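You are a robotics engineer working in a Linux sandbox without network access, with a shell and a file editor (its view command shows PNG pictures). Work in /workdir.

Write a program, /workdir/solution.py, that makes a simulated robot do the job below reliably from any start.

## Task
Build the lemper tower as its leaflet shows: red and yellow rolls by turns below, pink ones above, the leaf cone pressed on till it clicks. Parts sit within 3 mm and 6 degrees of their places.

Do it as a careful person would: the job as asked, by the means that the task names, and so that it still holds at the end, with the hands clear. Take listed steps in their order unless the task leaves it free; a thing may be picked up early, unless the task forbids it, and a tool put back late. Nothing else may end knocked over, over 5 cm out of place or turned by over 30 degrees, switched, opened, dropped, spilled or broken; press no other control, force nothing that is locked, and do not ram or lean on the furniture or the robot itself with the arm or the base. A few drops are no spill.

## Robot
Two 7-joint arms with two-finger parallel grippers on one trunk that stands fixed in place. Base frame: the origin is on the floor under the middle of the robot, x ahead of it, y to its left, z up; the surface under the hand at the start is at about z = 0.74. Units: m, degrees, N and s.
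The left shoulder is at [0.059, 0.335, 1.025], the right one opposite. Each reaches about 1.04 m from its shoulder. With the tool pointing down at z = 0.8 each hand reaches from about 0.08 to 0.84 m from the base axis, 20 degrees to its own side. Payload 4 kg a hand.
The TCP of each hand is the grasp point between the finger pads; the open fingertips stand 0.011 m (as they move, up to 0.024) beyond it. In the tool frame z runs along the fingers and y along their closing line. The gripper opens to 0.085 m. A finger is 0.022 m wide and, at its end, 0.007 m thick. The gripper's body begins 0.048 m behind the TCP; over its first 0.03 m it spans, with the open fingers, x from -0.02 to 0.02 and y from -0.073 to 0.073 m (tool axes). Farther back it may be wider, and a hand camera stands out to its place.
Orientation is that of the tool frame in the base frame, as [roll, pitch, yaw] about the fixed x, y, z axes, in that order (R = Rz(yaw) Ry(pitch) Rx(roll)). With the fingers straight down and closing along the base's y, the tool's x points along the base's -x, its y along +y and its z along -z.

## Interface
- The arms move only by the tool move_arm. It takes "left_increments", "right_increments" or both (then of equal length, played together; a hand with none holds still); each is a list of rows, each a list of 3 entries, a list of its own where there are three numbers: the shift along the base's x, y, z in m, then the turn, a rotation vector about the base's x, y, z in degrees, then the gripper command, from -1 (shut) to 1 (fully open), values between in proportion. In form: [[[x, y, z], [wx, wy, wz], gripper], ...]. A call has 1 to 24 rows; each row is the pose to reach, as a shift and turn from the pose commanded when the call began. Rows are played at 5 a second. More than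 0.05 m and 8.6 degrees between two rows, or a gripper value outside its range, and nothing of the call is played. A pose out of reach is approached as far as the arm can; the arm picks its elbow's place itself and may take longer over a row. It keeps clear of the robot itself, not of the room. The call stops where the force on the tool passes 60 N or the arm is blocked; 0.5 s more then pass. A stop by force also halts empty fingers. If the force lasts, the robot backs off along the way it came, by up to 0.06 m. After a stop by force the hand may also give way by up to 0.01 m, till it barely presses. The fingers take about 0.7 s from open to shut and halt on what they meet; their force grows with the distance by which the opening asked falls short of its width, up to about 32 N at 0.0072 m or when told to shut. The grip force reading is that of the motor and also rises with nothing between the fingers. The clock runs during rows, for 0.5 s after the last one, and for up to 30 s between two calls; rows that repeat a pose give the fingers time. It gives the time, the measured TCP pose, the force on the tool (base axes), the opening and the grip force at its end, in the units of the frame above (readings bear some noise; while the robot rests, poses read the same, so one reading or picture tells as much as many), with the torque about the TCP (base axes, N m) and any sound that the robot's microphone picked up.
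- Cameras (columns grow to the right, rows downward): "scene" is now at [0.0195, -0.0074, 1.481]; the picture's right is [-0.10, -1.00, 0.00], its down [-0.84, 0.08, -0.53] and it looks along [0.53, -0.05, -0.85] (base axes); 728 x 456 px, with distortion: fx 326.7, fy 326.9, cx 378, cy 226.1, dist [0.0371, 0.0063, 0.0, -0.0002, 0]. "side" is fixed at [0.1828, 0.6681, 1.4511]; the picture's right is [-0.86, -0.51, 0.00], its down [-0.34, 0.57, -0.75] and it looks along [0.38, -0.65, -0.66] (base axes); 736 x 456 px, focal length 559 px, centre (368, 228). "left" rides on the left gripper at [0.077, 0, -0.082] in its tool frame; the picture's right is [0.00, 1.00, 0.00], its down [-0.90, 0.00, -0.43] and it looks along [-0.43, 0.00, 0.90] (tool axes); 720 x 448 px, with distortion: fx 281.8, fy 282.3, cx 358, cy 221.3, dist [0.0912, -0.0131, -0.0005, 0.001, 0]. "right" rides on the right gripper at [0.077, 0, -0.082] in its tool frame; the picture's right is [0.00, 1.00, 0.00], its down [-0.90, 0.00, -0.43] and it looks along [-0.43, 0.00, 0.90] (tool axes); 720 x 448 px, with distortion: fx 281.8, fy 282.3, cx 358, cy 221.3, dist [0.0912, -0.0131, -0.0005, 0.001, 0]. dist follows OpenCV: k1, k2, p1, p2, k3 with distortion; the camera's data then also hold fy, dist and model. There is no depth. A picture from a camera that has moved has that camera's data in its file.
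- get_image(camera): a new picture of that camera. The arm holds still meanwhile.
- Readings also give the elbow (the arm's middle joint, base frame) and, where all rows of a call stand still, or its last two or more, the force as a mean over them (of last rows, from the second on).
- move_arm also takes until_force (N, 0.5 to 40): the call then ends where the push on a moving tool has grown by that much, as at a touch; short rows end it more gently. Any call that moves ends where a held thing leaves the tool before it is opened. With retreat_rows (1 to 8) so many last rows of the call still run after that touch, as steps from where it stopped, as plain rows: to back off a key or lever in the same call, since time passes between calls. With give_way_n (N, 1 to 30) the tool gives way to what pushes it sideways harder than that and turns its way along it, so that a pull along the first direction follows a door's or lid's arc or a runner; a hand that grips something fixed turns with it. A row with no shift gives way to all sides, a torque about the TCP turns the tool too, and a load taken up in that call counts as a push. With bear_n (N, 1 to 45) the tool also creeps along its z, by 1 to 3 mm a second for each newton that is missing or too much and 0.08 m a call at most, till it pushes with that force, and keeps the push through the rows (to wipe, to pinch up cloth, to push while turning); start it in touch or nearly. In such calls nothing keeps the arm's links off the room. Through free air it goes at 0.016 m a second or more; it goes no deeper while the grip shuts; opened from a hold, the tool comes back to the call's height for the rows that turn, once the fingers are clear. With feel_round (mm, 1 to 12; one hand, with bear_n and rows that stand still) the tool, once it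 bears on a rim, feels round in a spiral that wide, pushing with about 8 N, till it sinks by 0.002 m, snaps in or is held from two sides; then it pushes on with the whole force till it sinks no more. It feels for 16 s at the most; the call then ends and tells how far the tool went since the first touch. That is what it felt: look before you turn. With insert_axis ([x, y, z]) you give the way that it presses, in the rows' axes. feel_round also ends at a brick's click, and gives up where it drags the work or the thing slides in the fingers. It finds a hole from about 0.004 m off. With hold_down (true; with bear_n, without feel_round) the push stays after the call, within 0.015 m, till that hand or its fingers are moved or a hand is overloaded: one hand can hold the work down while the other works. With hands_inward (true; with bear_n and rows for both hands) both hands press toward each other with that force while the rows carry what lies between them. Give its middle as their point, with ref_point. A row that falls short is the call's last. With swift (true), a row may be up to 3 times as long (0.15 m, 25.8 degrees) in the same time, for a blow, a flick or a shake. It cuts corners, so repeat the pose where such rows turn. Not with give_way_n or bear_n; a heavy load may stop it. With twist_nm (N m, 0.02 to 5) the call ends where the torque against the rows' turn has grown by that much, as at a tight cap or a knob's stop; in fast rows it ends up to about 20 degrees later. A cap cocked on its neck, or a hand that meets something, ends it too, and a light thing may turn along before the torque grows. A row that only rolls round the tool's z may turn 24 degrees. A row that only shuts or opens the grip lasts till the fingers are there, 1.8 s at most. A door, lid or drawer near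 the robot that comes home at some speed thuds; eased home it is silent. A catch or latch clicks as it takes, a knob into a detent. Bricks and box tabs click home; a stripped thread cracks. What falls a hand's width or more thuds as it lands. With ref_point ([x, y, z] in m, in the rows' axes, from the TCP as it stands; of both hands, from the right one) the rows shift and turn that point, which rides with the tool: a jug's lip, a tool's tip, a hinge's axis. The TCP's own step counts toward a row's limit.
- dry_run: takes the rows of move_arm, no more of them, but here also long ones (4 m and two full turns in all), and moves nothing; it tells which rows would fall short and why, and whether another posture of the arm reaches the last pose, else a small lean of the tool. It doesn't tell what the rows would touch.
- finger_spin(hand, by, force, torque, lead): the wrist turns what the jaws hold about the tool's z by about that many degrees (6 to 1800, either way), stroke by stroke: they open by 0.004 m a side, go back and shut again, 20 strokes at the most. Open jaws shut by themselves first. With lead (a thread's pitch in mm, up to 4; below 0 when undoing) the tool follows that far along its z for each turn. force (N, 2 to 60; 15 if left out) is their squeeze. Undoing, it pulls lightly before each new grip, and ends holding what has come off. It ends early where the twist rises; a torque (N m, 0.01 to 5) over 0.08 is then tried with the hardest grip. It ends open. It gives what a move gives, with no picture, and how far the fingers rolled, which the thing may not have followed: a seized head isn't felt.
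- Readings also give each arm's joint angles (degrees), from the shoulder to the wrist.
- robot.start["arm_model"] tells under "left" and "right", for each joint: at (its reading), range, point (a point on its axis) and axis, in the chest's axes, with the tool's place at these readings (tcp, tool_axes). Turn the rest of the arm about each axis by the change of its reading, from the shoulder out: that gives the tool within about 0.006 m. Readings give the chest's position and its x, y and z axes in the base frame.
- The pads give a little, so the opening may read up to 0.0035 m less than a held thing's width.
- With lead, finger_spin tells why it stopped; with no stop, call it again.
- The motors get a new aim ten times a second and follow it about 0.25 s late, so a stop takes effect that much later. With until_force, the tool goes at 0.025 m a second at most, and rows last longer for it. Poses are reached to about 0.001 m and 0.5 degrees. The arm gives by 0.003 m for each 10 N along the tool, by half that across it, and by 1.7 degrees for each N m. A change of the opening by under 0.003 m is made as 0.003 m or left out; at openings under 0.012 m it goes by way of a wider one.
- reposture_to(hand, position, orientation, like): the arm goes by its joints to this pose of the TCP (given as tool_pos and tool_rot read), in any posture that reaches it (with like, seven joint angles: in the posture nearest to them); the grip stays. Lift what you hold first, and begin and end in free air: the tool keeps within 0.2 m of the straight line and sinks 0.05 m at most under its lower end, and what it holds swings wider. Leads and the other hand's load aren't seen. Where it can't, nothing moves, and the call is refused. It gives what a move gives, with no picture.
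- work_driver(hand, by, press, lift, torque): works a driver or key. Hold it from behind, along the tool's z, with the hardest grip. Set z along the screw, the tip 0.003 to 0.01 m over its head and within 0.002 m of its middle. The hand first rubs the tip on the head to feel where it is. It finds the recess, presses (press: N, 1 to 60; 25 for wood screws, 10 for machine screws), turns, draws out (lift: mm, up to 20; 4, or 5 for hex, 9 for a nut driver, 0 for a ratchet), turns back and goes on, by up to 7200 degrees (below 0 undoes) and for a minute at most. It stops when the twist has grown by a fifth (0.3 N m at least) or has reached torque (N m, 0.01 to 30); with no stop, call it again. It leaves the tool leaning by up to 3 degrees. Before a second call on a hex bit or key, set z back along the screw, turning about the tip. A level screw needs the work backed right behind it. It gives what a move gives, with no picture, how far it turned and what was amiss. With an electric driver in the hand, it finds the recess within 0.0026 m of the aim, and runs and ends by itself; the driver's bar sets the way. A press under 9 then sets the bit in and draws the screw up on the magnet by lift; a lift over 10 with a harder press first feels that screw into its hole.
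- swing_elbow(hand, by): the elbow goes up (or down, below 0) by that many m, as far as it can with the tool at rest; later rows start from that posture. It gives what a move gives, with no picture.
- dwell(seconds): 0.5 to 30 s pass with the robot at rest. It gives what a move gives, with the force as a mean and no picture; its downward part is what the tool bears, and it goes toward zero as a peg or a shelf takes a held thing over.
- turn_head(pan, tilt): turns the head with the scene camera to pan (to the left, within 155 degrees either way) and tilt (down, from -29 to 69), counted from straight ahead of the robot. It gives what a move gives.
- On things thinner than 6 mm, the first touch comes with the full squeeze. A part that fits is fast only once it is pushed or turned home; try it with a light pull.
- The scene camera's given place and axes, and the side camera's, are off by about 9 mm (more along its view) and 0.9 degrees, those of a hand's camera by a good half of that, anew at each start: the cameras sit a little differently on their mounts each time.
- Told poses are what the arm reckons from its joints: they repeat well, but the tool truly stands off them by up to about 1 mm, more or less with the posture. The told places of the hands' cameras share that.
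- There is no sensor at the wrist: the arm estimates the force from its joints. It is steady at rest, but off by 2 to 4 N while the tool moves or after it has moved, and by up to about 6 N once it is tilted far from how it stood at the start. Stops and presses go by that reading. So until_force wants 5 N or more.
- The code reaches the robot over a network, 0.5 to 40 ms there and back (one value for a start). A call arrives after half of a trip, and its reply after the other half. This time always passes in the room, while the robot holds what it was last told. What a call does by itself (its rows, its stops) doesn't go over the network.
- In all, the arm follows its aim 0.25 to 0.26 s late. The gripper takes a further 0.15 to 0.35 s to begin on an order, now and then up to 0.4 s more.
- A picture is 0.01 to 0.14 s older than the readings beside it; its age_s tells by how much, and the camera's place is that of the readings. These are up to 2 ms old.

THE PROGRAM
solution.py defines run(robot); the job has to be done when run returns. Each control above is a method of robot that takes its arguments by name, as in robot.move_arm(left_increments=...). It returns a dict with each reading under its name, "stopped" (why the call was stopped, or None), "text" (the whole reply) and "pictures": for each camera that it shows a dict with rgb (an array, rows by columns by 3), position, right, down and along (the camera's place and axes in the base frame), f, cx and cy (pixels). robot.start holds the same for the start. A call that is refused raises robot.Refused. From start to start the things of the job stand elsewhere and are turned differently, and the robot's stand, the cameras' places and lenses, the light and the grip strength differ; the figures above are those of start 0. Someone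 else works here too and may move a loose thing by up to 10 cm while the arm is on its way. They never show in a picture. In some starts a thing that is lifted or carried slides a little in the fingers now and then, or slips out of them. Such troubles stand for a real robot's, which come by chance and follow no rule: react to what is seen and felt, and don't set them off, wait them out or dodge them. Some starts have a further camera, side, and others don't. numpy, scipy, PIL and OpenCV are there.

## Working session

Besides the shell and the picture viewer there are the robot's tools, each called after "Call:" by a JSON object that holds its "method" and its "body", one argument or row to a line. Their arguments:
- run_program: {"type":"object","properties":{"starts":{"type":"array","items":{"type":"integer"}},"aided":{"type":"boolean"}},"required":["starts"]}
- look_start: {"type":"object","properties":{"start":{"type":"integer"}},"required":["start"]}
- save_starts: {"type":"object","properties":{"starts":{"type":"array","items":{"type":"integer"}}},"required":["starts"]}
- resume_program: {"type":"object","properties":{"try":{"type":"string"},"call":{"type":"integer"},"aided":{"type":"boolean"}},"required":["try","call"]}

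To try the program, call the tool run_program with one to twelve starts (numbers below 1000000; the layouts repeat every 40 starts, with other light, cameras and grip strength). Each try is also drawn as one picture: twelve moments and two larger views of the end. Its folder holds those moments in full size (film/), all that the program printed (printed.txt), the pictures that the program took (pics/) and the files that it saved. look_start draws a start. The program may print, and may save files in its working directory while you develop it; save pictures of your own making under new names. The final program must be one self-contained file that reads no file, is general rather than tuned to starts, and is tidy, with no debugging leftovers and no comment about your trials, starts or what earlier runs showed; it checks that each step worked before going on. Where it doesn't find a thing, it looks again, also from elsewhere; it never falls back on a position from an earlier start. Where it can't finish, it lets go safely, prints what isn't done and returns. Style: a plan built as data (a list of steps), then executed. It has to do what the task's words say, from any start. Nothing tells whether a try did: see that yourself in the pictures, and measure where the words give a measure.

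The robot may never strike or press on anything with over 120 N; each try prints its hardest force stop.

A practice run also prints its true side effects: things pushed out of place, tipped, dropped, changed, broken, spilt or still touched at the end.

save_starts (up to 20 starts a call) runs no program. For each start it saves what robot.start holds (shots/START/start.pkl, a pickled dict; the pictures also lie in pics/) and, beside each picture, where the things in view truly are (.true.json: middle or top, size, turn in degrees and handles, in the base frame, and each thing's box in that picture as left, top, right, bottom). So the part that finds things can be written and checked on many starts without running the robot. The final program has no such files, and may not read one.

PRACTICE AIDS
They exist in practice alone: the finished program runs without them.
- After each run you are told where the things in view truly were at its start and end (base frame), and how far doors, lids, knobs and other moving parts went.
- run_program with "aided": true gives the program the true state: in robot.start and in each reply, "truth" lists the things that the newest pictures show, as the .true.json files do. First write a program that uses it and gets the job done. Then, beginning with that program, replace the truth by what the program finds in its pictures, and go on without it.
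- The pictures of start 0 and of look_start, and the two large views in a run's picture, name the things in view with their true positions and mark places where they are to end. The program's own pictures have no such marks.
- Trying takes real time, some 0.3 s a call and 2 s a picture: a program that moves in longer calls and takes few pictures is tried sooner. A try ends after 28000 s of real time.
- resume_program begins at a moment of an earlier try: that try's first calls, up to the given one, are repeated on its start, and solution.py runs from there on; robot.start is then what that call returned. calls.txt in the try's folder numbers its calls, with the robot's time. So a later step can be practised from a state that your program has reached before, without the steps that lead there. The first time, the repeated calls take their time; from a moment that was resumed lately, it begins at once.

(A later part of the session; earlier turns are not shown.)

```bash
cd /workdir; cat src/60_plan.py; cat src/80_build.py | head -330
```

```text
# ---------------------------------------------------------------------------- planning moves

Body = namedtuple("Body", "boxes points")
Hold = namedtuple("Hold", "cost place tool")
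Move = namedtuple("Move", "cost arm grip pick put final")
Route = namedtuple("Route", "strain joints waypoints hub", defaults=[None])
LEAST_GAP, TRAVEL_GAP, SAG, STANDOFF, ROBOT_FRONT = 0.002, 0.016, 0.015, 0.06, 0.17
MOST_STRAIN, STAGING_COST, MOST_OBLIQUE = 11, 7, 47


@lru_cache(None)
def hand_body(closed, opened):
    """The room that the hand takes while it goes from one opening to the other."""
    a, b = gripper_boxes(closed), gripper_boxes(opened)
    boxes = np.stack([np.minimum(a[:, 0], b[:, 0]), np.maximum(a[:, 1], b[:, 1])], 1)
    return Body(boxes, np.concatenate([box_points(*box, 0.008 if k < 4 else 0.02) for k, box in enumerate(boxes)]))


@lru_cache(None)
def load_body(shape):
    return Body(np.array([(shape.corners.min(0), shape.corners.max(0))]), shape.solid[::3])


def backed(tool, by):
    return tool @ pose(-by * Z)


def raised(place, z):
    return shifted(place, max(0, z - place[2, 3]) * Z)


def taut(heights):
    """The places along a row of heights on which a string rests that is pulled tight over them."""
    rests = [0]
    while rests[-1] < len(heights) - 1:
        ahead = heights[rests[-1] + 1:] - heights[rests[-1]]
        rests.append(rests[-1] + 1 + int(np.argmax(ahead / np.arange(1, len(ahead) + 1))))
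    return rests


class Obstacles:
    """The terrain and the things that a hand and its load have to keep clear of."""

    def __init__(self, terrain, things):
        self.ground = terrain.heights if terrain else EVEN_FLOOR
        self.points = np.concatenate([np.zeros((0, 3))] + [apply(t.pose, t.shape.solid) for t in things])

    @cached_property
    def skyline(self):
        """The height that a passing hand keeps above each cell; it would also clear a roll that is not known."""
        heights = np.maximum(self.ground, BOARD_Z + 0.036)
        np.maximum.at(heights, cells_at(self.points), self.points[:, 2])
        return ndimage.maximum_filter(heights, 1 + 2 * round(TRAVEL_GAP / CELL)) + TRAVEL_GAP

    def gap(self, place, body):
        """The body's distance from the nearest obstacle, up to 0.03."""
        points = apply(place, body.points)
        gap = min(0.03, (points[:, 2] - self.ground[cells_at(points)]).min(), points[:, 0].min() - ROBOT_FRONT)
        if gap > 0:
            near = self.points[self.points[:, 2] > points[:, 2].min() - gap]
            near = apply(inverse(place), near)
            near = near[((near > body.boxes[:, 0].min(0) - gap) & (near < body.boxes[:, 1].max(0) + gap)).all(1)]
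            outside = np.maximum(np.maximum(body.boxes[:, :1] - near, near - body.boxes[:, 1:]), 0)
            gap = np.sqrt((outside ** 2).sum(-1).min(initial=gap ** 2))
        return gap

    def clear(self, start, end, hand, margin=LEAST_GAP / 2):
        return all(self.gap(tool, hand) >= margin for tool in subdivide(start, [end], 0.015, 10))

    def route(self, arm, joints, start, end, hand, load=np.zeros((0, 3)), most_strain=MOST_STRAIN):
        """A low way up, across and down that is clear and suits the arm, or None; load are points in the hand."""
        for poses in crossings(start, end):
            points = np.array([apply(tool, np.r_[hand.points, load]) for tool in poses])
            points[:, len(hand.points):, 2] -= SAG
            lifts = (self.skyline[cells_at(points)] - points[..., 2]).max(1)
            heights = np.maximum(lifts, 0) + [tool[2, 3] for tool in poses]
            rests = taut(heights)
            stops = sorted({*rests, *range(0, len(poses), 8)})
            waypoints = [raised(poses[k], np.interp(k, rests, heights[rests])) for k in stops] + [end]
            if points[..., 0].min() > min(ROBOT_FRONT, points[0, :, 0].min() - 0.005):
                strain, last = arm.kinematics.follow(joints, waypoints)
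                if (strain < max(most_strain, arm.kinematics.strain(joints) + 1) and self.clear(*waypoints[-2:], hand)
                        and self.clear(start, waypoints[0], hand, min(LEAST_GAP / 2, self.gap(start, hand) - 0.0005))):
                    return Route(strain, last, waypoints)
        return None

    def approach(self, arm, target, hand):
        """The empty hand's way to the pose: from where it is or, if that strains the arm, from a hub."""
        kinematics = arm.kinematics
        direct = self.route(arm, arm.joints, arm.aim, target, hand)
        if direct and kinematics.strain(direct.joints) < kinematics.ease(target) + 2.5:
            return direct
        for hub in sorted(arm.hubs(), key=lambda hub: swing(hub, target))[:3]:
            route = self.route(arm, kinematics.best_posture(hub), hub, target, hand)
            if route and (not direct or kinematics.strain(route.joints) < kinematics.strain(direct.joints) - 1):
                return route._replace(hub=hub)
        return direct


class Planner:
    """Finds how to bring one thing to a goal: in one move, or by way of free spots on the table."""

    def __init__(self, arms, terrain, thing, others):
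        self.arms, self.terrain, self.thing, self.others = arms, terrain, thing, others
        self.shape, self.obstacles = thing.shape, Obstacles(terrain, others)

    def holds(self, place, most_oblique=90):
        """For each arm and grip, the best way to hold the thing as it lies at this place."""
        best = {}
        for twin, (k, grip) in product(self.shape.twins, enumerate(self.shape.grips)):
            tool = place @ twin @ grip.tool
            if tool[2, 2] > -0.4 or abs(tool[2, 1]) > 0.45 or obliqueness(tool) > most_oblique:
                continue
            gap = self.obstacles.gap(tool, hand_body(grip.width, grip.opening))
            if gap < LEAST_GAP:
                continue
            cost = grip.cost + (0.005 / gap) ** 2 + 6 * (1 + tool[2, 2]) + 8 * tool[2, 1] ** 2
            cost += 2 * ramp(obliqueness(tool), 35, 85)
            for rank, arm in enumerate(self.arms):
                strain = arm.kinematics.ease(tool)
                if strain < MOST_STRAIN - 3 and cost + strain + rank < best.get((arm, k), (np.inf,))[0]:
                    best[arm, k] = Hold(cost + strain + rank, place @ twin, tool)
        return best

    def spots(self, near):
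        """A few free, level spots, well away from the table's edge."""
        terrain = self.terrain
        room = ndimage.distance_transform_edt(~(terrain.taken | footprints(self.others, 0))) * CELL
        level = ~grown(terrain.board, 0.05) | ~grown(~terrain.board, 0.05)
        usable = level & (room > self.shape.size + 0.01) & ~grown(~terrain.table, 0.048)
        worth = np.minimum(room, 0.10) - 0.12 * np.linalg.norm(GRID[..., :2] - near[:2], axis=-1)
        worth -= 0.3 * np.maximum(0, np.abs(GRID[..., 0] - 0.45) - 0.1)
        for _ in range(4):
            if usable.any():
                cell = np.unravel_index(np.argmax(np.where(usable, worth, -np.inf)), worth.shape)
                usable &= np.linalg.norm(GRID - GRID[cell], axis=-1) > 0.13
                yield GRID[cell] + terrain.support[cell] * Z

    def stages(self, near):
        """The poses in which the thing may be put down for a while."""
        for spot, rest in product(self.spots(near), self.shape.rests[:self.shape.steady]):
            upright = rest[2, 2] > 0.99 and self.shape.round
            for yaw in [0] if upright else np.arange(0, self.shape.period, 30):
                yield lying(self.shape, turn(Z, yaw) @ rest, spot)

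    def moves(self, goal, patient):
        """The first moves of the ways to the goal, or to any free spot, the best ones first.

        Unless patient, only the easy moves that lead straight to the goal.
        """
        here, there = self.holds(self.thing.pose), {} if goal is None else self.holds(goal, MOST_OBLIQUE)
        direct = [Move(here[key].cost + there[key].cost, key[0], self.shape.grips[key[1]], here[key], there[key], True)
                  for key in here if key in there]
        if not patient or not here or not (there or goal is None):
            return sorted((move for move in direct if move.cost < 10), key=lambda move: move.cost)
        near = self.thing.middle if goal is None else (self.thing.middle + goal[:3, 3]) / 2
        stages = [self.holds(place) for place in self.stages(near)]
        to_go, values = {key: hold.cost for key, hold in there.items()}, np.zeros(len(stages))
        for _ in range(3 if there else 0):
            values = [STAGING_COST + min((hold.cost + to_go.get(key, np.inf) for key, hold in stage.items()),
                                         default=np.inf) for stage in stages]
            for stage, value in zip(stages, values):
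                for key, hold in stage.items():
                    to_go[key] = min(to_go.get(key, np.inf), hold.cost + value)
        staged = [Move(here[key].cost + hold.cost + value, key[0], self.shape.grips[key[1]], here[key], hold, False)
                  for stage, value in zip(stages, values) if value < np.inf
                  for key, hold in stage.items() if key in here]
        return sorted(staged + [move for move in direct if move.cost >= 10], key=lambda move: move.cost)[:60]

    def carry(self, arm, joints, start, end, grip, inside, rise, most_strain=MOST_STRAIN):
        """The way for the held thing from one tool pose to rise above another, or None."""
        hand, entry = hand_body(grip.width, grip.width), shifted(end, rise * Z)
        load = apply(inside, load_body(self.shape).points)
        route = self.obstacles.route(arm, joints, start, entry, hand, load, most_strain)
        if route and self.obstacles.clear(entry, end, hand):
            if arm.kinematics.follow(route.joints, [end, backed(end, STANDOFF)])[0] < most_strain:
                return route
        return None

    def works(self, move, rise):
        """Whether the hand gets in, across and out again."""
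        arm, grip, pick, put = move.arm, move.grip, move.pick.tool, move.put.tool
        hand = hand_body(grip.opening, grip.opening)
        if not all(self.obstacles.clear(tool, backed(tool, STANDOFF), hand, LEAST_GAP) for tool in (pick, put)):
            return False
        route = self.obstacles.approach(arm, backed(pick, STANDOFF), hand)
        if route is None:
            return False
        strain, joints = arm.kinematics.follow(route.joints, [pick])
        return strain < MOST_STRAIN and bool(self.carry(arm, joints, pick, put, grip, inverse(grip.tool), rise))


# ---------------------------------------------------------------------------------- building

Step = namedtuple("Step", "part tray place rise covers", defaults=[False])
Load = namedtuple("Load", "thing move origin inside")
SOFT_GRIP, LIFT, ENTRY, MOST_SLIDE = 0.81, 0.03, 0.012, 0.008
MOST_OFFSET, MOST_TURN, MOST_TILT = 0.0028, 5.0, 3.5
MOST_TROUBLES, MOST_MOVES = 6, 90


def make_plan():
    """The leaflet's steps.

    place is the part's pose on its tray, and rise how far above that it starts down. A part that
    covers the rolls below it goes on only after these have been measured once more.
    """
    base, tier = Base(), Tier()
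    pole, deck, sleeve = base.post[1], base.floor + Spacer.length, tier.post[1]
    return [*(Step("red roll", "base", base.seat(k), LIFT) for k in (1, 3, 5)),
            *(Step("yellow roll", "base", base.seat(k), LIFT) for k in (0, 2, 4)),
            Step("spacer", "base", pose((base.floor + Spacer.length / 2) * Z), pole - base.floor + ENTRY),
            Step("upper tier", "base", pose(deck * Z), pole - deck + ENTRY, covers=True),
            *(Step("pink roll", "upper tier", tier.seat(k), LIFT) for k in (0, 1, 2)),
            Step("cone", "upper tier", pose(sleeve * Z), pole - deck - sleeve + ENTRY, covers=True)]


def misfit(shape, place, goal):
    """How far a thing is from its goal, as a share of what is allowed."""
    offset = np.linalg.norm((place[:3, 3] - goal[:3, 3]) * (1, 1, 0.7))
    askew = min(angle(place[:3, 2], (goal @ twin)[:3, 2]) for twin in shape.twins[:2])
    if shape.round:
        return max(offset / MOST_OFFSET, askew / MOST_TURN)
    return max(offset / MOST_OFFSET, askew / MOST_TILT, min(swing(place, goal @ t) for t in shape.twins) / MOST_TURN)


def has_clicked(arm):
    return "snap" in arm.heard or "click" in arm.heard


class Builder(Workplace):
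    """Carries out the steps of the plan."""

    def __init__(self, robot, plan):
        super().__init__(robot)
        self.plan, self.failed, self.load = plan, [], None
        self.clicked, self.inspected, self.trusted = False, True, True

    def tray(self, step):
        return next(iter(self.named(step.tray)), None)

    def goal(self, step):
        return self.tray(step).pose @ step.place

    def seated(self, thing, step):
        """Whether the thing is the step's part in its place; for the cone, the click is the proof."""
        if thing.shape.name != step.part or self.tray(step) is None:
            return False
        return misfit(thing.shape, thing.pose, self.goal(step)) < (4 * self.clicked if step.part == "cone" else 1)

    def done(self, step):
        return any(self.seated(thing, step) for thing in self.things)

    def settle(self):
        """Notes which things sit in their places; the others are loose."""
        def worth(place):
            return place[0, 0] / 2 + sum(
                thing.shape.name == step.part and misfit(thing.shape, thing.pose, place @ step.place) < 1
                for step, thing in product(self.plan, self.things) if step.tray == "base")

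        for base in self.named("base"):
            if not self.riders(base):
                base.pose = max((level(base.pose) @ twin for twin in base.shape.twins), key=worth)
        for thing in self.things:
            thing.on = next((self.tray(step) for step in self.plan if self.seated(thing, step)), None)

    def loose(self, name):
        return [thing for thing in self.named(name) if thing.on is None]

    def on_pole(self, name):
        """The poses that the part may have if it has fallen onto the pole."""
        shape = self.shapes[name]
        return [self.goal(step) @ turn(Z, yaw) for step in self.plan if step.part == name and self.tray(step)
                for yaw in ([] if shape.soft else [0] if shape.round else range(0, 120, 8))]

    def choose(self, things, step):
        """The best first move for one of the things toward the step's goal, or toward a free spot."""
        for patient in (False, True):
            choices = []
            for thing in things:
                planner = Planner(self.arms, self.terrain, thing, self.without(thing))
                for move in planner.moves(self.goal(step) if step else None, patient):
                    tried = any(arm is move.arm and distance(tool, move.pick.tool) < 0.003
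                                and swing(tool, move.pick.tool) < 5 for arm, tool in self.failed)
                    if not tried and planner.works(move, step.rise if move.final else LIFT):
                        choices.append((thing, move))
                        break
            if choices:
                return min(choices, key=lambda choice: choice[1].cost)
        return None

    def next_move(self, step):
        """A thing and its move: the step's part, or something that is in that part's way."""
        shape, parts = self.shapes[step.part], self.loose(step.part)
        movable = [thing for thing in self.without(*self.named("base")) if thing.on is None]
        strays = [thing for thing in movable if Obstacles(None, [thing]).gap(self.goal(step), load_body(shape)) < 0.001]
        neighbours = [thing for thing in movable
                      if any(0 < np.linalg.norm(thing.middle - p.middle) < 0.07 + thing.shape.size for p in parts)]
        return (self.choose([thing for thing in strays if thing in parts] if strays else parts, step)
                or self.choose(strays or neighbours, None))

    def advance(self, step):
        """Does the next thing that brings the step nearer to being done."""
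        wanted = [thing.shape.name for thing in self.lost]
        wanted += [step.tray] * (self.tray(step) is None) + [step.part] * (not self.loose(step.part))
        if wanted:
            return self.seek(self.shapes[wanted[0]], self.on_pole(wanted[0]))
        choice = self.next_move(step)
        if choice is None:
            self.failed = []
            for thing in self.loose(step.part):
                self.forget(thing)
            raise Trouble(f"there is no way to bring the {step.part} to its place")
        thing, move = choice
        if move.final and step.covers and not (self.inspected and move.arm is self.arms[0]):
            return self.inspect([move.arm])
        if self.pick(thing, move):
            self.deliver(step if move.final else None)

    def pick(self, thing, move):
        """Takes the thing; false if a last look shows that the move has to be planned anew."""
        arm, grip, shape, planned = move.arm, move.grip, thing.shape, thing.pose
        self.use(arm)
        self.failed.append((arm, move.pick.tool))
        views, known = [], list(self.things)
        if obliqueness(move.pick.tool) > 40:
            views = self.tour(arm, sorted(self.viewpoints(arm, thing.middle, 0.2),
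                                          key=lambda tool: swing(tool, move.pick.tool))[:1])
        arm.grip = grip.opening
        self.travel(arm, backed(move.pick.tool, STANDOFF))
        views.append(arm.look())
        place, merit = recognise(shape, planned, views, self.without(thing), (0.006, 0.006, 0.002, 3, 3, 10))
        if merit < shape.sure:
            self.forget(thing)
            return False
        thing.pose = self.terrain.rested(shape, place)
        self.review(views)
        self.settle()
        target = thing.pose @ inverse(planned) @ move.pick.tool
        gap = Obstacles(self.terrain, self.without(thing)).gap(target, hand_body(grip.width, grip.opening))
        if thing.on or known != self.things:
            self.failed.pop()
            return False
        if gap < LEAST_GAP / 2 or distance(target, move.pick.tool) > 0.008 or swing(target, move.pick.tool) > 12:
            return False
        arm.go([backed(target, 0.035)])
        if not arm.feel(target, 5):
            raise Trouble(f"the fingers met something on their way to the {shape.name}")
        self.load = Load(thing, move, arm.aim, inverse(grip.tool))
        arm.set_grip(grip.width * SOFT_GRIP if shape.soft else 0.0)
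        if not arm.holds(grip.width):
            raise Trouble(f"the fingers did not get hold of the {shape.name}")
        return True

    def watch(self, step=None):
        """Sees how the load sits in the fingers, and where the step's tray stands; returns how far it has slid."""
        arm, (thing, move, _, before) = self.arms[0], self.load
        if not arm.holds(move.grip.width):
            raise Trouble(f"the {thing.shape.name} has slipped out of the fingers")
        view = arm.look()
        inside = in_hand(thing.shape, before, view)
        if inside is None:
            raise Trouble(f"the {thing.shape.name} is not seen in the hand")
        self.load, thing.pose = self.load._replace(inside=inside), arm.tool @ inside
        if step and not isinstance(thing.shape, Tray) and not self.follow_tray(self.tray(step), [view]):
            self.inspected = self.trusted = False
            raise Trouble(f"the {step.tray} is not where it was")
        return distance(before, inside)

    def way_to(self, end, rise):
        """The loaded hand's waypoints to rise above a pose of the tool, or None."""
        arm, (thing, move, _, inside) = self.arms[0], self.load
        planner = Planner([arm], self.terrain, thing, self.without(thing))
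        route = planner.carry(arm, arm.joints, arm.aim, end, move.grip, inside, rise, MOST_STRAIN + 4)
        return route and route.waypoints

    def line_up(self, step):
        """Brings the load above its place, on the step's tray or on a free spot; returns the tool's goal."""
        arm, (thing, move, _, _) = self.arms[0], self.load
        rise = step.rise if step else LIFT
        put = inverse(self.tray(step).pose) @ move.put.place if step else move.put.place

        def target():
            return (self.tray(step).pose @ put if step else put) @ inverse(self.load.inside)

        for _ in range(4):
            waypoints = self.way_to(target(), rise)
            if not waypoints:
                raise Trouble(f"there is no way to carry the {thing.shape.name} as it is held")
            for leg in (waypoints[:-1], waypoints[-1:]):
                arm.go(leg, step=0.03)
                self.watch(step)
                entry = shifted(target(), rise * Z)
                if distance(entry, waypoints[-1]) > 0.005 or swing(entry, waypoints[-1]) > 6:
                    break
            else:
                arm.go([entry])
                return target()
        raise Trouble(f"the {thing.shape.name} does not stay still in the fingers")

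    def deliver(self, step):
        """Takes the load to the step's place, or without a step to its move's free spot."""
        arm, thing = self.arms[0], self.load.thing
        arm.go([shifted(arm.aim, LIFT * Z)], step=0.015)
        if self.watch() > MOST_SLIDE:
            raise Trouble(f"the {thing.shape.name} has slid in the fingers")
        target = self.line_up(step)
        if step and not thing.shape.soft:
            self.thread(arm, target, step)
        elif not arm.feel(shifted(target, -0.002 * Z), 5) and distance(arm.tool, target) > 0.007:
            raise Trouble(f"the {thing.shape.name} met something on its way down")
        self.release(upward=bool(step) and step.part == "cone")
        self.inspected, self.failed = False, []
        self.check(thing, step)

    def thread(self, arm, target, step):
        """Slides the held part down the pole till it sits; the cone is pressed on till it clicks."""
        def above():
            return arm.tool[2, 3] - target[2, 3]

        arm.heard = ""
        for _ in range(3):
            arm.feel(shifted(arm.aim, (target[2, 3] - arm.aim[2, 3] - 0.003) * Z), 8)
            if above() < step.rise - ENTRY - 0.006:
                break
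            arm.press(8, 4, feel_round=5)
        if above() > step.rise - ENTRY - 0.006:
            raise Trouble(f"the {step.part} does not find the pole")
        if step.part == "cone":
            for force in (10, 14, 18, 22, 26, 30):
                if not has_clicked(arm) and above() > -0.005:
                    arm.press(force, 6)
            self.clicked = has_clicked(arm)
        elif above() > 0.004:
            raise Trouble(f"the {step.part} does not go down the pole")

    def release(self, upward=False):
        """Lets the load go and draws the fingers back; upward, they first rise clear of what lies under them."""
        arm, (thing, move, _, inside) = self.arms[0], self.load
        thing.pose, self.load = arm.tool @ inside, None
        arm.set_grip(move.grip.opening)
        if upward:
            arm.play([shifted(arm.aim, LIFT * Z)] * 3)
        arm.move([backed(arm.aim, STANDOFF)], step=0.025)

    def check(self, thing, step):
        """Measures where a thing that was let go has come to rest."""
        shape = thing.shape
        if step and step.part == "cone":
            if not self.clicked:
                raise Trouble("the cone has not clicked")
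            return
        for second_look in (False, True):
            views = self.examine(thing.middle, 0.2, 2) if second_look else [self.arms[0].look()]
            if step and not isinstance(shape, Tray):
                self.follow_tray(self.tray(step), views)
            place, merit = recognise(shape, thing.pose, views, self.without(thing), (0.004, 0.004, 0.002, 4, 4, 6))
            if step and abs(place[2, 3] - self.goal(step)[2, 3]) < 0.004:
                place[2, 3] = self.goal(step)[2, 3]
            if merit > shape.sure and (not step or misfit(shape, place, self.goal(step)) < 0.8):
                break
        thing.pose = self.terrain.rested(shape, place)
        if merit < shape.sure:
            self.forget(thing)
        if merit < shape.sure or step and not self.seated(thing, step):
            raise Trouble(f"the {shape.name} does not lie where it was put")

    def inspect(self, arms=None):
        """Measures the top tray of the tower, and the rolls on it, afresh."""
        tray = next((tier for tier in self.named("upper tier") if tier.on), self.named("base")[0])
        views = self.examine(tray.pose[:3, 3] + 0.03 * Z, 0.27, 3, arms)
        self.trusted = True
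        if not self.follow_tray(tray, views):
            self.forget(tray)
            raise Trouble(f"the {tray.shape.name} is not where it was")
        for roll in [thing for thing in self.things if thing.on is tray and thing.shape.soft]:
            roll.pose, merit = refine(roll.shape, roll.pose, views, self.without(roll), (0.004, 0.004, 0.004, 8, 8, 5))
            if merit < LIKELY:
                self.forget(roll)
        self.review(views)
        self.inspected = True

    def put_back(self):
        """Lowers the load onto the place that it was taken from."""
        arm, origin = self.arms[0], self.load.origin
        if np.linalg.norm(arm.aim[:2, 3] - origin[:2, 3]) > 0.005 or swing(arm.aim, origin) > 5:
            arm.move(self.way_to(origin, LIFT) or [raised(arm.aim, 1.0), raised(origin, 1.0)], step=0.03)
        if arm.squeeze > 1:
            arm.feel(shifted(arm.aim, (origin[2, 3] - arm.aim[2, 3]) * Z), 5)

    def recover(self):
        """After trouble, leaves the hand empty and clear; what it held is then looked for anew."""
        arm = self.arms[0]
        if self.load:
            thing = self.load.thing
            if arm.squeeze > 1 and arm.opening > 0.01:
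                self.put_back()
            self.release()
            self.forget(thing)
        elif arm.aim[2, 3] < 0.95:
            arm.move([backed(arm.aim, 0.04)], step=0.025)

    def attempt(self, action, *arguments):
        """Whether the action went through without trouble."""
        try:
            action(*arguments)
        except (Trouble, self.arms[0].robot.Refused, np.linalg.LinAlgError) as trouble:
            print(f"Trouble: {trouble}.")
            return False
        return True

    def build(self):
        troubles, step = 0, None
        for _ in range(MOST_MOVES):
            self.settle()
            previous, step = step, next((step for step in self.plan if not self.done(step)), None)
            troubles *= step is previous
            if troubles >= MOST_TROUBLES or self.inspected and (self.clicked or step is None):
                break
            if not (self.attempt(self.advance, step) if step and self.trusted and not self.clicked
                    else self.attempt(self.inspect)):
                troubles += 1
```

```bash
cd /workdir; tail -12 src/80_build.py; cat src/70_place.py; cat src/45_find.py
```

```text
                break
            if not (self.attempt(self.advance, step) if step and self.trusted and not self.clicked
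                    else self.attempt(self.inspect)):
                troubles += 1
                self.attempt(self.recover)
        self.attempt(self.park, self.arms[0])
        undone = [f"{step.part} on the {step.tray}" for step in self.plan if not self.done(step)]
        print(f"Not done: {', '.join(undone)}." if undone else "The tower is built.")


def run(robot):
    Builder(robot, make_plan()).build()
# ------------------------------------------------------------------- seeing and getting about

SURVEY = ((0.42, 0.02, 15), (0.39, 0.30, 22), (0.50, 0.50, 90), (0.62, 0.33, 180), (0.55, 0.30, 270))
SURVEY_Z = 1.05
PARKING = (0.36, 0.68, 1.10)


def level(place):
    """The pose set flat on the board."""
    return pose((*place[:2, 3], BOARD_Z)) @ turn(Z, heading(place[:3, 0]))


class Workplace:
    """The arms, the working one first, and what their cameras have shown of the table and the parts."""

    def __init__(self, robot):
        self.arms = [Arm(robot, "left"), Arm(robot, "right")]
        shapes = (Base(), Tier(), Roll(RED), Roll(YELLOW), Roll(PINK), Cone(), Spacer())
        self.shapes = {shape.name: shape for shape in shapes}
        self.things, self.lost, self.terrain = [], [], None

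    def named(self, name):
        return [thing for thing in self.things if thing.shape.name == name]

    def without(self, *things):
        return [thing for thing in self.things if thing not in things]

    def riders(self, tray):
        """The things that sit on the tray, and those that sit on them."""
        return [rider for thing in self.things if thing.on is tray for rider in (thing, *self.riders(thing))]

    def missing(self, shape):
        return shape.count - len(self.named(shape.name))

    def forget(self, thing):
        gone = [thing, *self.riders(thing)]
        self.things, self.lost = self.without(*gone), self.lost + gone

    def use(self, arm):
        """Makes this the working arm, with the other one out of its way."""
        if arm is not self.arms[0]:
            self.park(self.arms[0])
            self.arms.reverse()

    def park(self, arm):
        parking = arm.upright(PARKING, 150)
        if distance(arm.aim, parking) > 0.02:
            self.travel(arm, parking)

    def travel(self, arm, target):
        """Takes the empty hand to the pose."""
        obstacles = Obstacles(self.terrain, self.things)
        hand = hand_body(*sorted((arm.grip, round(arm.opening, 3))))
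        route = obstacles.approach(arm, target, hand)
        if route and route.hub is not None:
            if arm.aim[2, 3] < 1.02 or arm.aim[0, 3] > 0.56:
                ways = (obstacles.route(arm, arm.joints, arm.aim, hub, hand)
                        for hub in sorted(arm.hubs(), key=lambda hub: swing(hub, arm.aim)))
                arm.go(next((way.waypoints for way in ways if way), [raised(backed(arm.aim, 0.04), 1.02)]))
            arm.reposture(route.hub)
            route = obstacles.route(arm, arm.joints, arm.aim, target, hand)
        if route is None:
            raise Trouble(f"the {arm.side} hand has no way to {np.round(target[:3, 3], 2)}")
        arm.go(route.waypoints)

    def viewpoints(self, arm, point, away):
        """Poses round the point from which the hand's camera can look at it, in the order of their yaws."""
        obstacles, poses = Obstacles(self.terrain, self.things), []
        bearing = heading(point - arm.kinematics.shoulder)
        for k, yaw in enumerate(range(30, 331, 30)):
            for pitch in np.roll((0, 15, -12), k):
                tool = gaze_at(point, bearing + yaw * arm.outward, pitch, away)
                if arm.kinematics.ease(tool) < 4 and obstacles.gap(tool, hand_body(OPEN, OPEN)) > 0.025:
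                    poses.append(tool)
                    break
        return poses

    def tour(self, arm, poses):
        """The views from those of the poses that the hand can get to."""
        self.use(arm)
        arm.grip, views = OPEN, []
        rolls = [abs(arm.kinematics.best_posture(tool)[6] - arm.joints[6]) for tool in poses]
        for target in poses[::-1] if rolls[-1:] < rolls[:1] else poses:
            try:
                self.travel(arm, target)
                views.append(arm.look())
            except Trouble as trouble:
                print(f"A view is left out: {trouble}.")
        return views

    def examine(self, point, away, count, arms=None):
        """Views of the point from so many sides, by the first arm that can take them."""
        choices = [(arm, self.viewpoints(arm, point, away)) for arm in arms or self.arms]
        arm, poses = max(choices, key=lambda choice: min(len(choice[1]), 6))
        picks = np.unique((np.linspace(0, 1, 2 * count + 1)[1::2] * len(poses)).astype(int))
        return self.tour(arm, [poses[k] for k in picks] if poses else [])

    def calibrate(self, arm, views):
        """Learns from the base's fences how the hand's camera sits on its mount; returns the views taken."""
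        shape = self.shapes["base"]
        for view in sorted(views, key=lambda v: abs(v.on_level(v.centre, BOARD_Z)[0, 1])):
            for base in search(shape, [view], [], 1, EVEN_FLOOR):
                base.pose = level(base.pose)
                self.things = [base]
                close = self.examine(base.pose[:3, 3] + shape.floor * Z, 0.29, 5, [arm])
                if len(close) < 3:
                    continue
                base.pose, _ = fit([base], close, (0.02, 0.02, 0.001, 0.3, 0.3, 5),
                                   reaches=(14, 11, 8, 6, 4, 3, 2, 2, 1.5, 1.5), camera=arm.camera)
                if min(fit([base], [v], (0.001,) * 3 + (0.2,) * 3, reaches=(2,))[1] for v in close) > 0.55:
                    arm.calibrated = True
                    return close
                arm.camera.mount = np.eye(4)
        raise Trouble(f"the {arm.side} hand's camera has not found the base")

    def survey(self):
        """Looks the whole table over with both hands."""
        views = []
        self.park(self.arms[1])
        for arm in list(self.arms):
            own = self.tour(arm, [arm.upright((x, y, SURVEY_Z), yaw) for x, y, yaw in SURVEY])
            views += own
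            if not arm.calibrated:
                self.terrain = Terrain(views)
                views += self.calibrate(arm, own)
        self.terrain = Terrain(views)
        self.review(views, self.shapes.values())
        self.terrain.measure(views, self.things)

    def floor(self):
        """The height at which a part may lie in each cell of the grid."""
        floor = np.where(self.terrain.area, self.terrain.support, np.nan)
        for tray in self.named("base") + self.named("upper tier"):
            floor[footprints([tray], 0)] = tray.pose[2, 3] + tray.shape.floor + 0.002
        return floor

    def review(self, views, shapes=()):
        """Forgets the loose things that the views show to be gone, and seeks them and these shapes."""
        shapes = set(shapes)
        for thing in [t for t in self.things if views and t.on is None and not self.riders(t)]:
            others = self.without(thing)
            shown, worth = best_views(thing.shape, thing.pose, views, others, 3)
            if worth > 0.6 and agreement(thing.shape, thing.pose, shown, others)[0] < 0.42:
                self.forget(thing)
                shapes.add(thing.shape)
        for shape in self.shapes.values():
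            if shape in shapes and self.missing(shape) and views:
                self.things += [Thing(shape, self.terrain.rested(shape, thing.pose))
                                for thing in search(shape, views, self.things, self.missing(shape), self.floor())]
        self.lost = [thing for thing in self.lost if self.missing(thing.shape)]

    def seek(self, shape, guesses):
        """Looks for a missing part: round the place where it was, at the guessed poses, and then everywhere."""
        missing = self.missing(shape)
        for lost in [thing for thing in self.lost if thing.shape is shape][:1]:
            self.lost.remove(lost)
            views = self.examine(np.r_[lost.middle[:2], 0.79], 0.32, 3)
            self.review(views, [shape, *(thing.shape for thing in self.lost)])
            if guesses and self.missing(shape) >= missing:
                place, merit = max((refine(shape, guess, views, self.things) for guess in guesses), key=lambda f: f[1])
                self.things += [Thing(shape, place)] * (merit > shape.sure)
        if self.missing(shape) >= missing > 0:
            self.survey()
        if self.missing(shape) >= missing > 0:
            raise Trouble(f"the {shape.name} is not to be seen")

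    def carry_along(self, tray, place):
        """Gives a tray a new pose, and with it all that sits on it."""
        change = place @ inverse(tray.pose)
        for thing in (tray, *self.riders(tray)):
            thing.pose = change @ thing.pose

    def follow_tray(self, tray, views):
        """Brings the tower's pose up to date from one of its trays; false if that is not seen where it was."""
        base = tray.on or tray
        self.carry_along(base, level(base.pose))
        rolls = [thing for thing in self.things if thing.on is tray and thing.shape.soft]
        place, share = fit([tray, *rolls], views, (0.004, 0.004, 0.001, 0.3, 0.3, 3), others=self.things)
        if share > 0.45:
            self.carry_along(tray, tray.pose @ turn(Z, heading((inverse(tray.pose) @ place)[:3, 0])))
            self.carry_along(base, place @ inverse(tray.pose) @ base.pose)
        return share > 0.45


# ------------------------------------------------------------------------------ finding parts

CELL = 0.005
GRID = np.stack(np.meshgrid(*(np.arange(a, b, CELL) for a, b in WORK_AREA), [0], indexing="ij"), -1)[:, :, 0]
EVEN_FLOOR = np.full(GRID.shape[:2], BOARD_Z)
LOOSE = (0.008, 0.008, 0.005, 12, 12, 15)
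LIKELY, SURE = 0.36, 0.5


def showing(shape, place, view, others):
    """The share of the shape that the view shows, times its scale there in pixels a millimetre."""
    weights = shape.visible(apply(inverse(place), view.eye))
    seen = view.sees(apply(place, shape.skin.points[weights > 0]), others)
    share = (weights[weights > 0] * seen).sum() / weights.sum()
    return share, view.focal[0] / np.linalg.norm(view.eye - place[:3, 3]) / 1000


def best_views(shape, place, views, others, count):
    """Up to so many views that show the shape well and from different sides, and their joint worth."""
    worth = np.array([share ** 2 * scale * (share > 0.3 and scale > 0.45)
                      for share, scale in (showing(shape, place, view, others) for view in views)])
    rays = unit(np.array([view.eye for view in views]) - place[:3, 3])
    chosen, left = [], worth.copy()
    while len(chosen) < count and left.max() > 0:
        chosen.append(int(np.argmax(left)))
        left *= 0.4 + 0.6 * ramp(np.linalg.norm(rays - rays[chosen[-1]], axis=1), 0.1, 0.6)
        left[chosen] = 0
    return [views[k] for k in chosen], worth[chosen].sum()


def agreement(shape, place, views, others, shifts=np.zeros((1, 3))):
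    """How well the views' colours match the shape's at this place, for each of the shifts."""
    hits, area = np.zeros((len(shifts), len(COLOURS))), np.full(len(COLOURS), 1e-9)
    for view in views:
        weights = shape.visible(apply(inverse(place), view.eye))
        keep = np.flatnonzero(weights)
        keep = keep[view.sees(apply(place, shape.skin.points[keep]), others)]
        points, colours = apply(place, shape.skin.points[keep]), shape.skin.colours[keep]
        moves = view.project(place[:3, 3] + shifts) - view.project(place[:3, 3])
        shares = np.eye(len(COLOURS))[colours] * weights[keep, None] / np.linalg.norm(view.eye - place[:3, 3])
        hits += view.colour(view.project(points) + moves[:, None], colours) @ shares
        area += shares.sum(0)
    return (hits / np.sqrt(area)).sum(1) / np.sqrt(area).sum()


def refine(shape, guess, views, others, give=LOOSE):
    """The fitted pose and its merit, from 0 to 1."""
    place, share = fit([Thing(shape, guess)], views, give, others=others)
    return shape.square(place), float(np.sqrt(share) * agreement(shape, place, views, others)[0])


def band_match(roll, place, views, others):
    """How well the views show the band as broken by the diamond on top and by the gap below, from 0 to 1."""
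    points, normals, banded = roll.band_spots
    hits = total = 1e-6
    for view in views:
        weights = np.maximum(facing(apply(inverse(place), view.eye), points, normals) - 0.2, 0)
        weights = weights * view.sees(apply(place, points), others)
        hits += weights @ (1 - np.abs(view.colour(view.project(apply(place, points)), roll.cue) - banded))
        total += weights.sum()
    return hits / total


def recognise(shape, guess, views, others, give=LOOSE):
    """Like refine, but also tries the other sides that a roll may have up."""
    if not isinstance(shape, Roll):
        return refine(shape, guess, views, others, give)
    fits = [refine(shape, guess @ flip, views, others, give) for flip in shape.rests[:4]]
    scores = [merit ** 0.5 * band_match(shape, place, views, others) ** 2 for place, merit in fits]
    return fits[np.argmax(np.multiply(scores, (1.08, 1, 1, 1)))]


def in_hand(shape, inside, view):
    """A held thing's pose in the tool frame, or None. It was last at inside, but may have slid or swung."""
    shape, fits = shape.pressed(inside[1, :3], view.opening), []
    for x, z, degrees in product((0, -0.007, 0.007, -0.014, 0.014), (0, 0.007, 0.014, 0.021), (0, -15, 15)):
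        guess = Thing(shape, view.tool @ pose(x * X + z * Z) @ turn(Y, degrees) @ inside)
        give = (0.005, 0.001, 0.004, 0.7, 1 if shape.soft and not degrees else 8, 1.5)
        place, share = fit([guess], [view], give, view.tool, reaches=(10, 7, 5, 3, 2, 1.5))
        odds = (0.9 if fits else 1) * (0.85 if degrees else 1)
        fits.append((odds * share * agreement(shape, place, [view], [])[0] ** 0.5, share, inverse(view.tool) @ place))
        if fits[0][1] > 0.6:
            break
    _, share, place = max(fits, key=lambda f: f[0])
    return place if share > 0.35 else None


def lying(shape, rest, point):
    """The pose in which the shape lies in this rest with its cue over the point."""
    corners = apply(rest, shape.corners)
    cue = apply(rest, shape.skin.points[shape.skin.colours == shape.cue].mean(0))
    return shifted(rest, (*(point[:2] - cue[:2]), point[2] - corners[:, 2].min()))


def scan(shape, rest, point, views, others):
    """The best of the poses in one rest, turned and shifted about the point."""
    span, step, degrees = shape.scan
    shifts = np.array(list(product(*[np.arange(-span, span + 1e-6, step)] * 2, [0])))
    upright = rest[2, 2] > 0.99 and shape.round
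    best = (-1, None)
    for yaw in [0] if upright else np.arange(0, shape.period, degrees):
        place = lying(shape, turn(Z, yaw) @ rest, point)
        scores = agreement(shape, place, views, others, shifts)
        best = max(best, (scores.max(), shifted(place, shifts[np.argmax(scores)])), key=lambda b: b[0])
    return best


def samples(views, points, colours, others=()):
    """For each view, how much the points look like each colour; nan where it shows the hand or a thing."""
    layers = np.full((len(colours), len(views), len(points)), np.nan, np.float32)
    for k, view in enumerate(views):
        seen = np.flatnonzero(np.linalg.norm(points - view.eye, axis=1) < 0.7)
        seen = seen[view.sees(points[seen])]
        column, row = np.rint(view.project(points[seen])).astype(int).T
        free = ~view.cover(others)[row, column]
        layers[:, k, seen[free]] = view.maps[row[free], column[free]][:, colours].T / 255
    return layers


def top_view(views, level, colours, others=()):
    points = (GRID + np.multiply.outer(level, Z)).reshape(-1, 3)
    return samples(views, points, colours, others).reshape(len(colours), -1, *GRID.shape[:2])


def average(layers):
    return np.nansum(layers, 0) / (np.isfinite(layers).sum(0) + 0.3)


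def grown(mask, margin):
    """The cells within the margin of the mask."""
    return ndimage.distance_transform_edt(~mask) * CELL <= margin if mask.any() else mask


def footprints(things, margin):
    """The grid's cells that lie under the things, or within the margin of them."""
    covered = np.zeros(GRID.shape[:2], np.uint8)
    for thing in things:
        cells = (apply(thing.pose, thing.shape.corners)[:, :2] - GRID[0, 0, :2]) / CELL
        cv2.fillConvexPoly(covered, cv2.convexHull(np.rint(cells[:, ::-1] * 16).astype(np.int32)), 1, shift=4)
    return grown(covered > 0, margin)


def seeds(shape, views, others, floor):
    """A map of where the shape's cue shows over the floor, apart from the things that are known."""
    others = [thing for thing in others if shape.cue == BAMBOO or not isinstance(thing.shape, Tray)]
    hints, area = np.zeros(floor.shape), np.isfinite(floor) & ~footprints(others, 0.005)
    for level in shape.levels:
        cue = average(ramp(top_view(views, np.nan_to_num(floor) + level, [shape.cue], others)[0], 0.55, 0.95))
        hints = np.maximum(hints, ndimage.gaussian_filter(cue * area, shape.blob / CELL) * area)
    return hints


def identify(shape, point, views, others):
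    """The pose and merit of the best match of the shape near a point that it may lie on."""
    middle = lying(shape, shape.rests[0], point)
    views, worth = best_views(shape, middle, views, others, 5)
    if not views:
        return middle, 0.0
    found = sorted((scan(shape, rest, point, views[:3], others) for rest in shape.rests), key=lambda f: -f[0])
    fits = [refine(shape, place, views, others) for score, place in found if score > max(0.35, 0.7 * found[0][0])]
    place, merit = max(fits, key=lambda f: f[1], default=(middle, 0.0))
    if merit > 0.8 * LIKELY:
        place, merit = recognise(shape, place, views, others)
    return place, merit * min(1, np.sqrt(worth * shape.size / 0.045))


def search(shape, views, others, wanted, floor):
    """Up to so many new things of this shape; floor tells the height at which each cell may bear one."""
    hints, found = seeds(shape, views, others, floor), []
    for _ in range(wanted + 7):
        cell = np.unravel_index(np.argmax(hints), hints.shape)
        if hints[cell] < 0.06 or sum(merit > SURE for merit, _ in found) == wanted:
            break
        known = [*others, *(thing for _, thing in found)]
        place, merit = identify(shape, GRID[cell] + floor[cell] * Z, views, known)
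        thing = Thing(shape, place)
        hints[np.linalg.norm(GRID - GRID[cell], axis=-1) < 2.5 * shape.blob] = 0
        if merit > LIKELY and all(np.linalg.norm(thing.middle - other.middle) > 0.025 for other in known):
            found.append((merit, thing))
            hints[footprints([thing], 0.012)] = 0
    return [thing for _, thing in sorted(found, key=lambda f: -f[0])[:wanted]]
```

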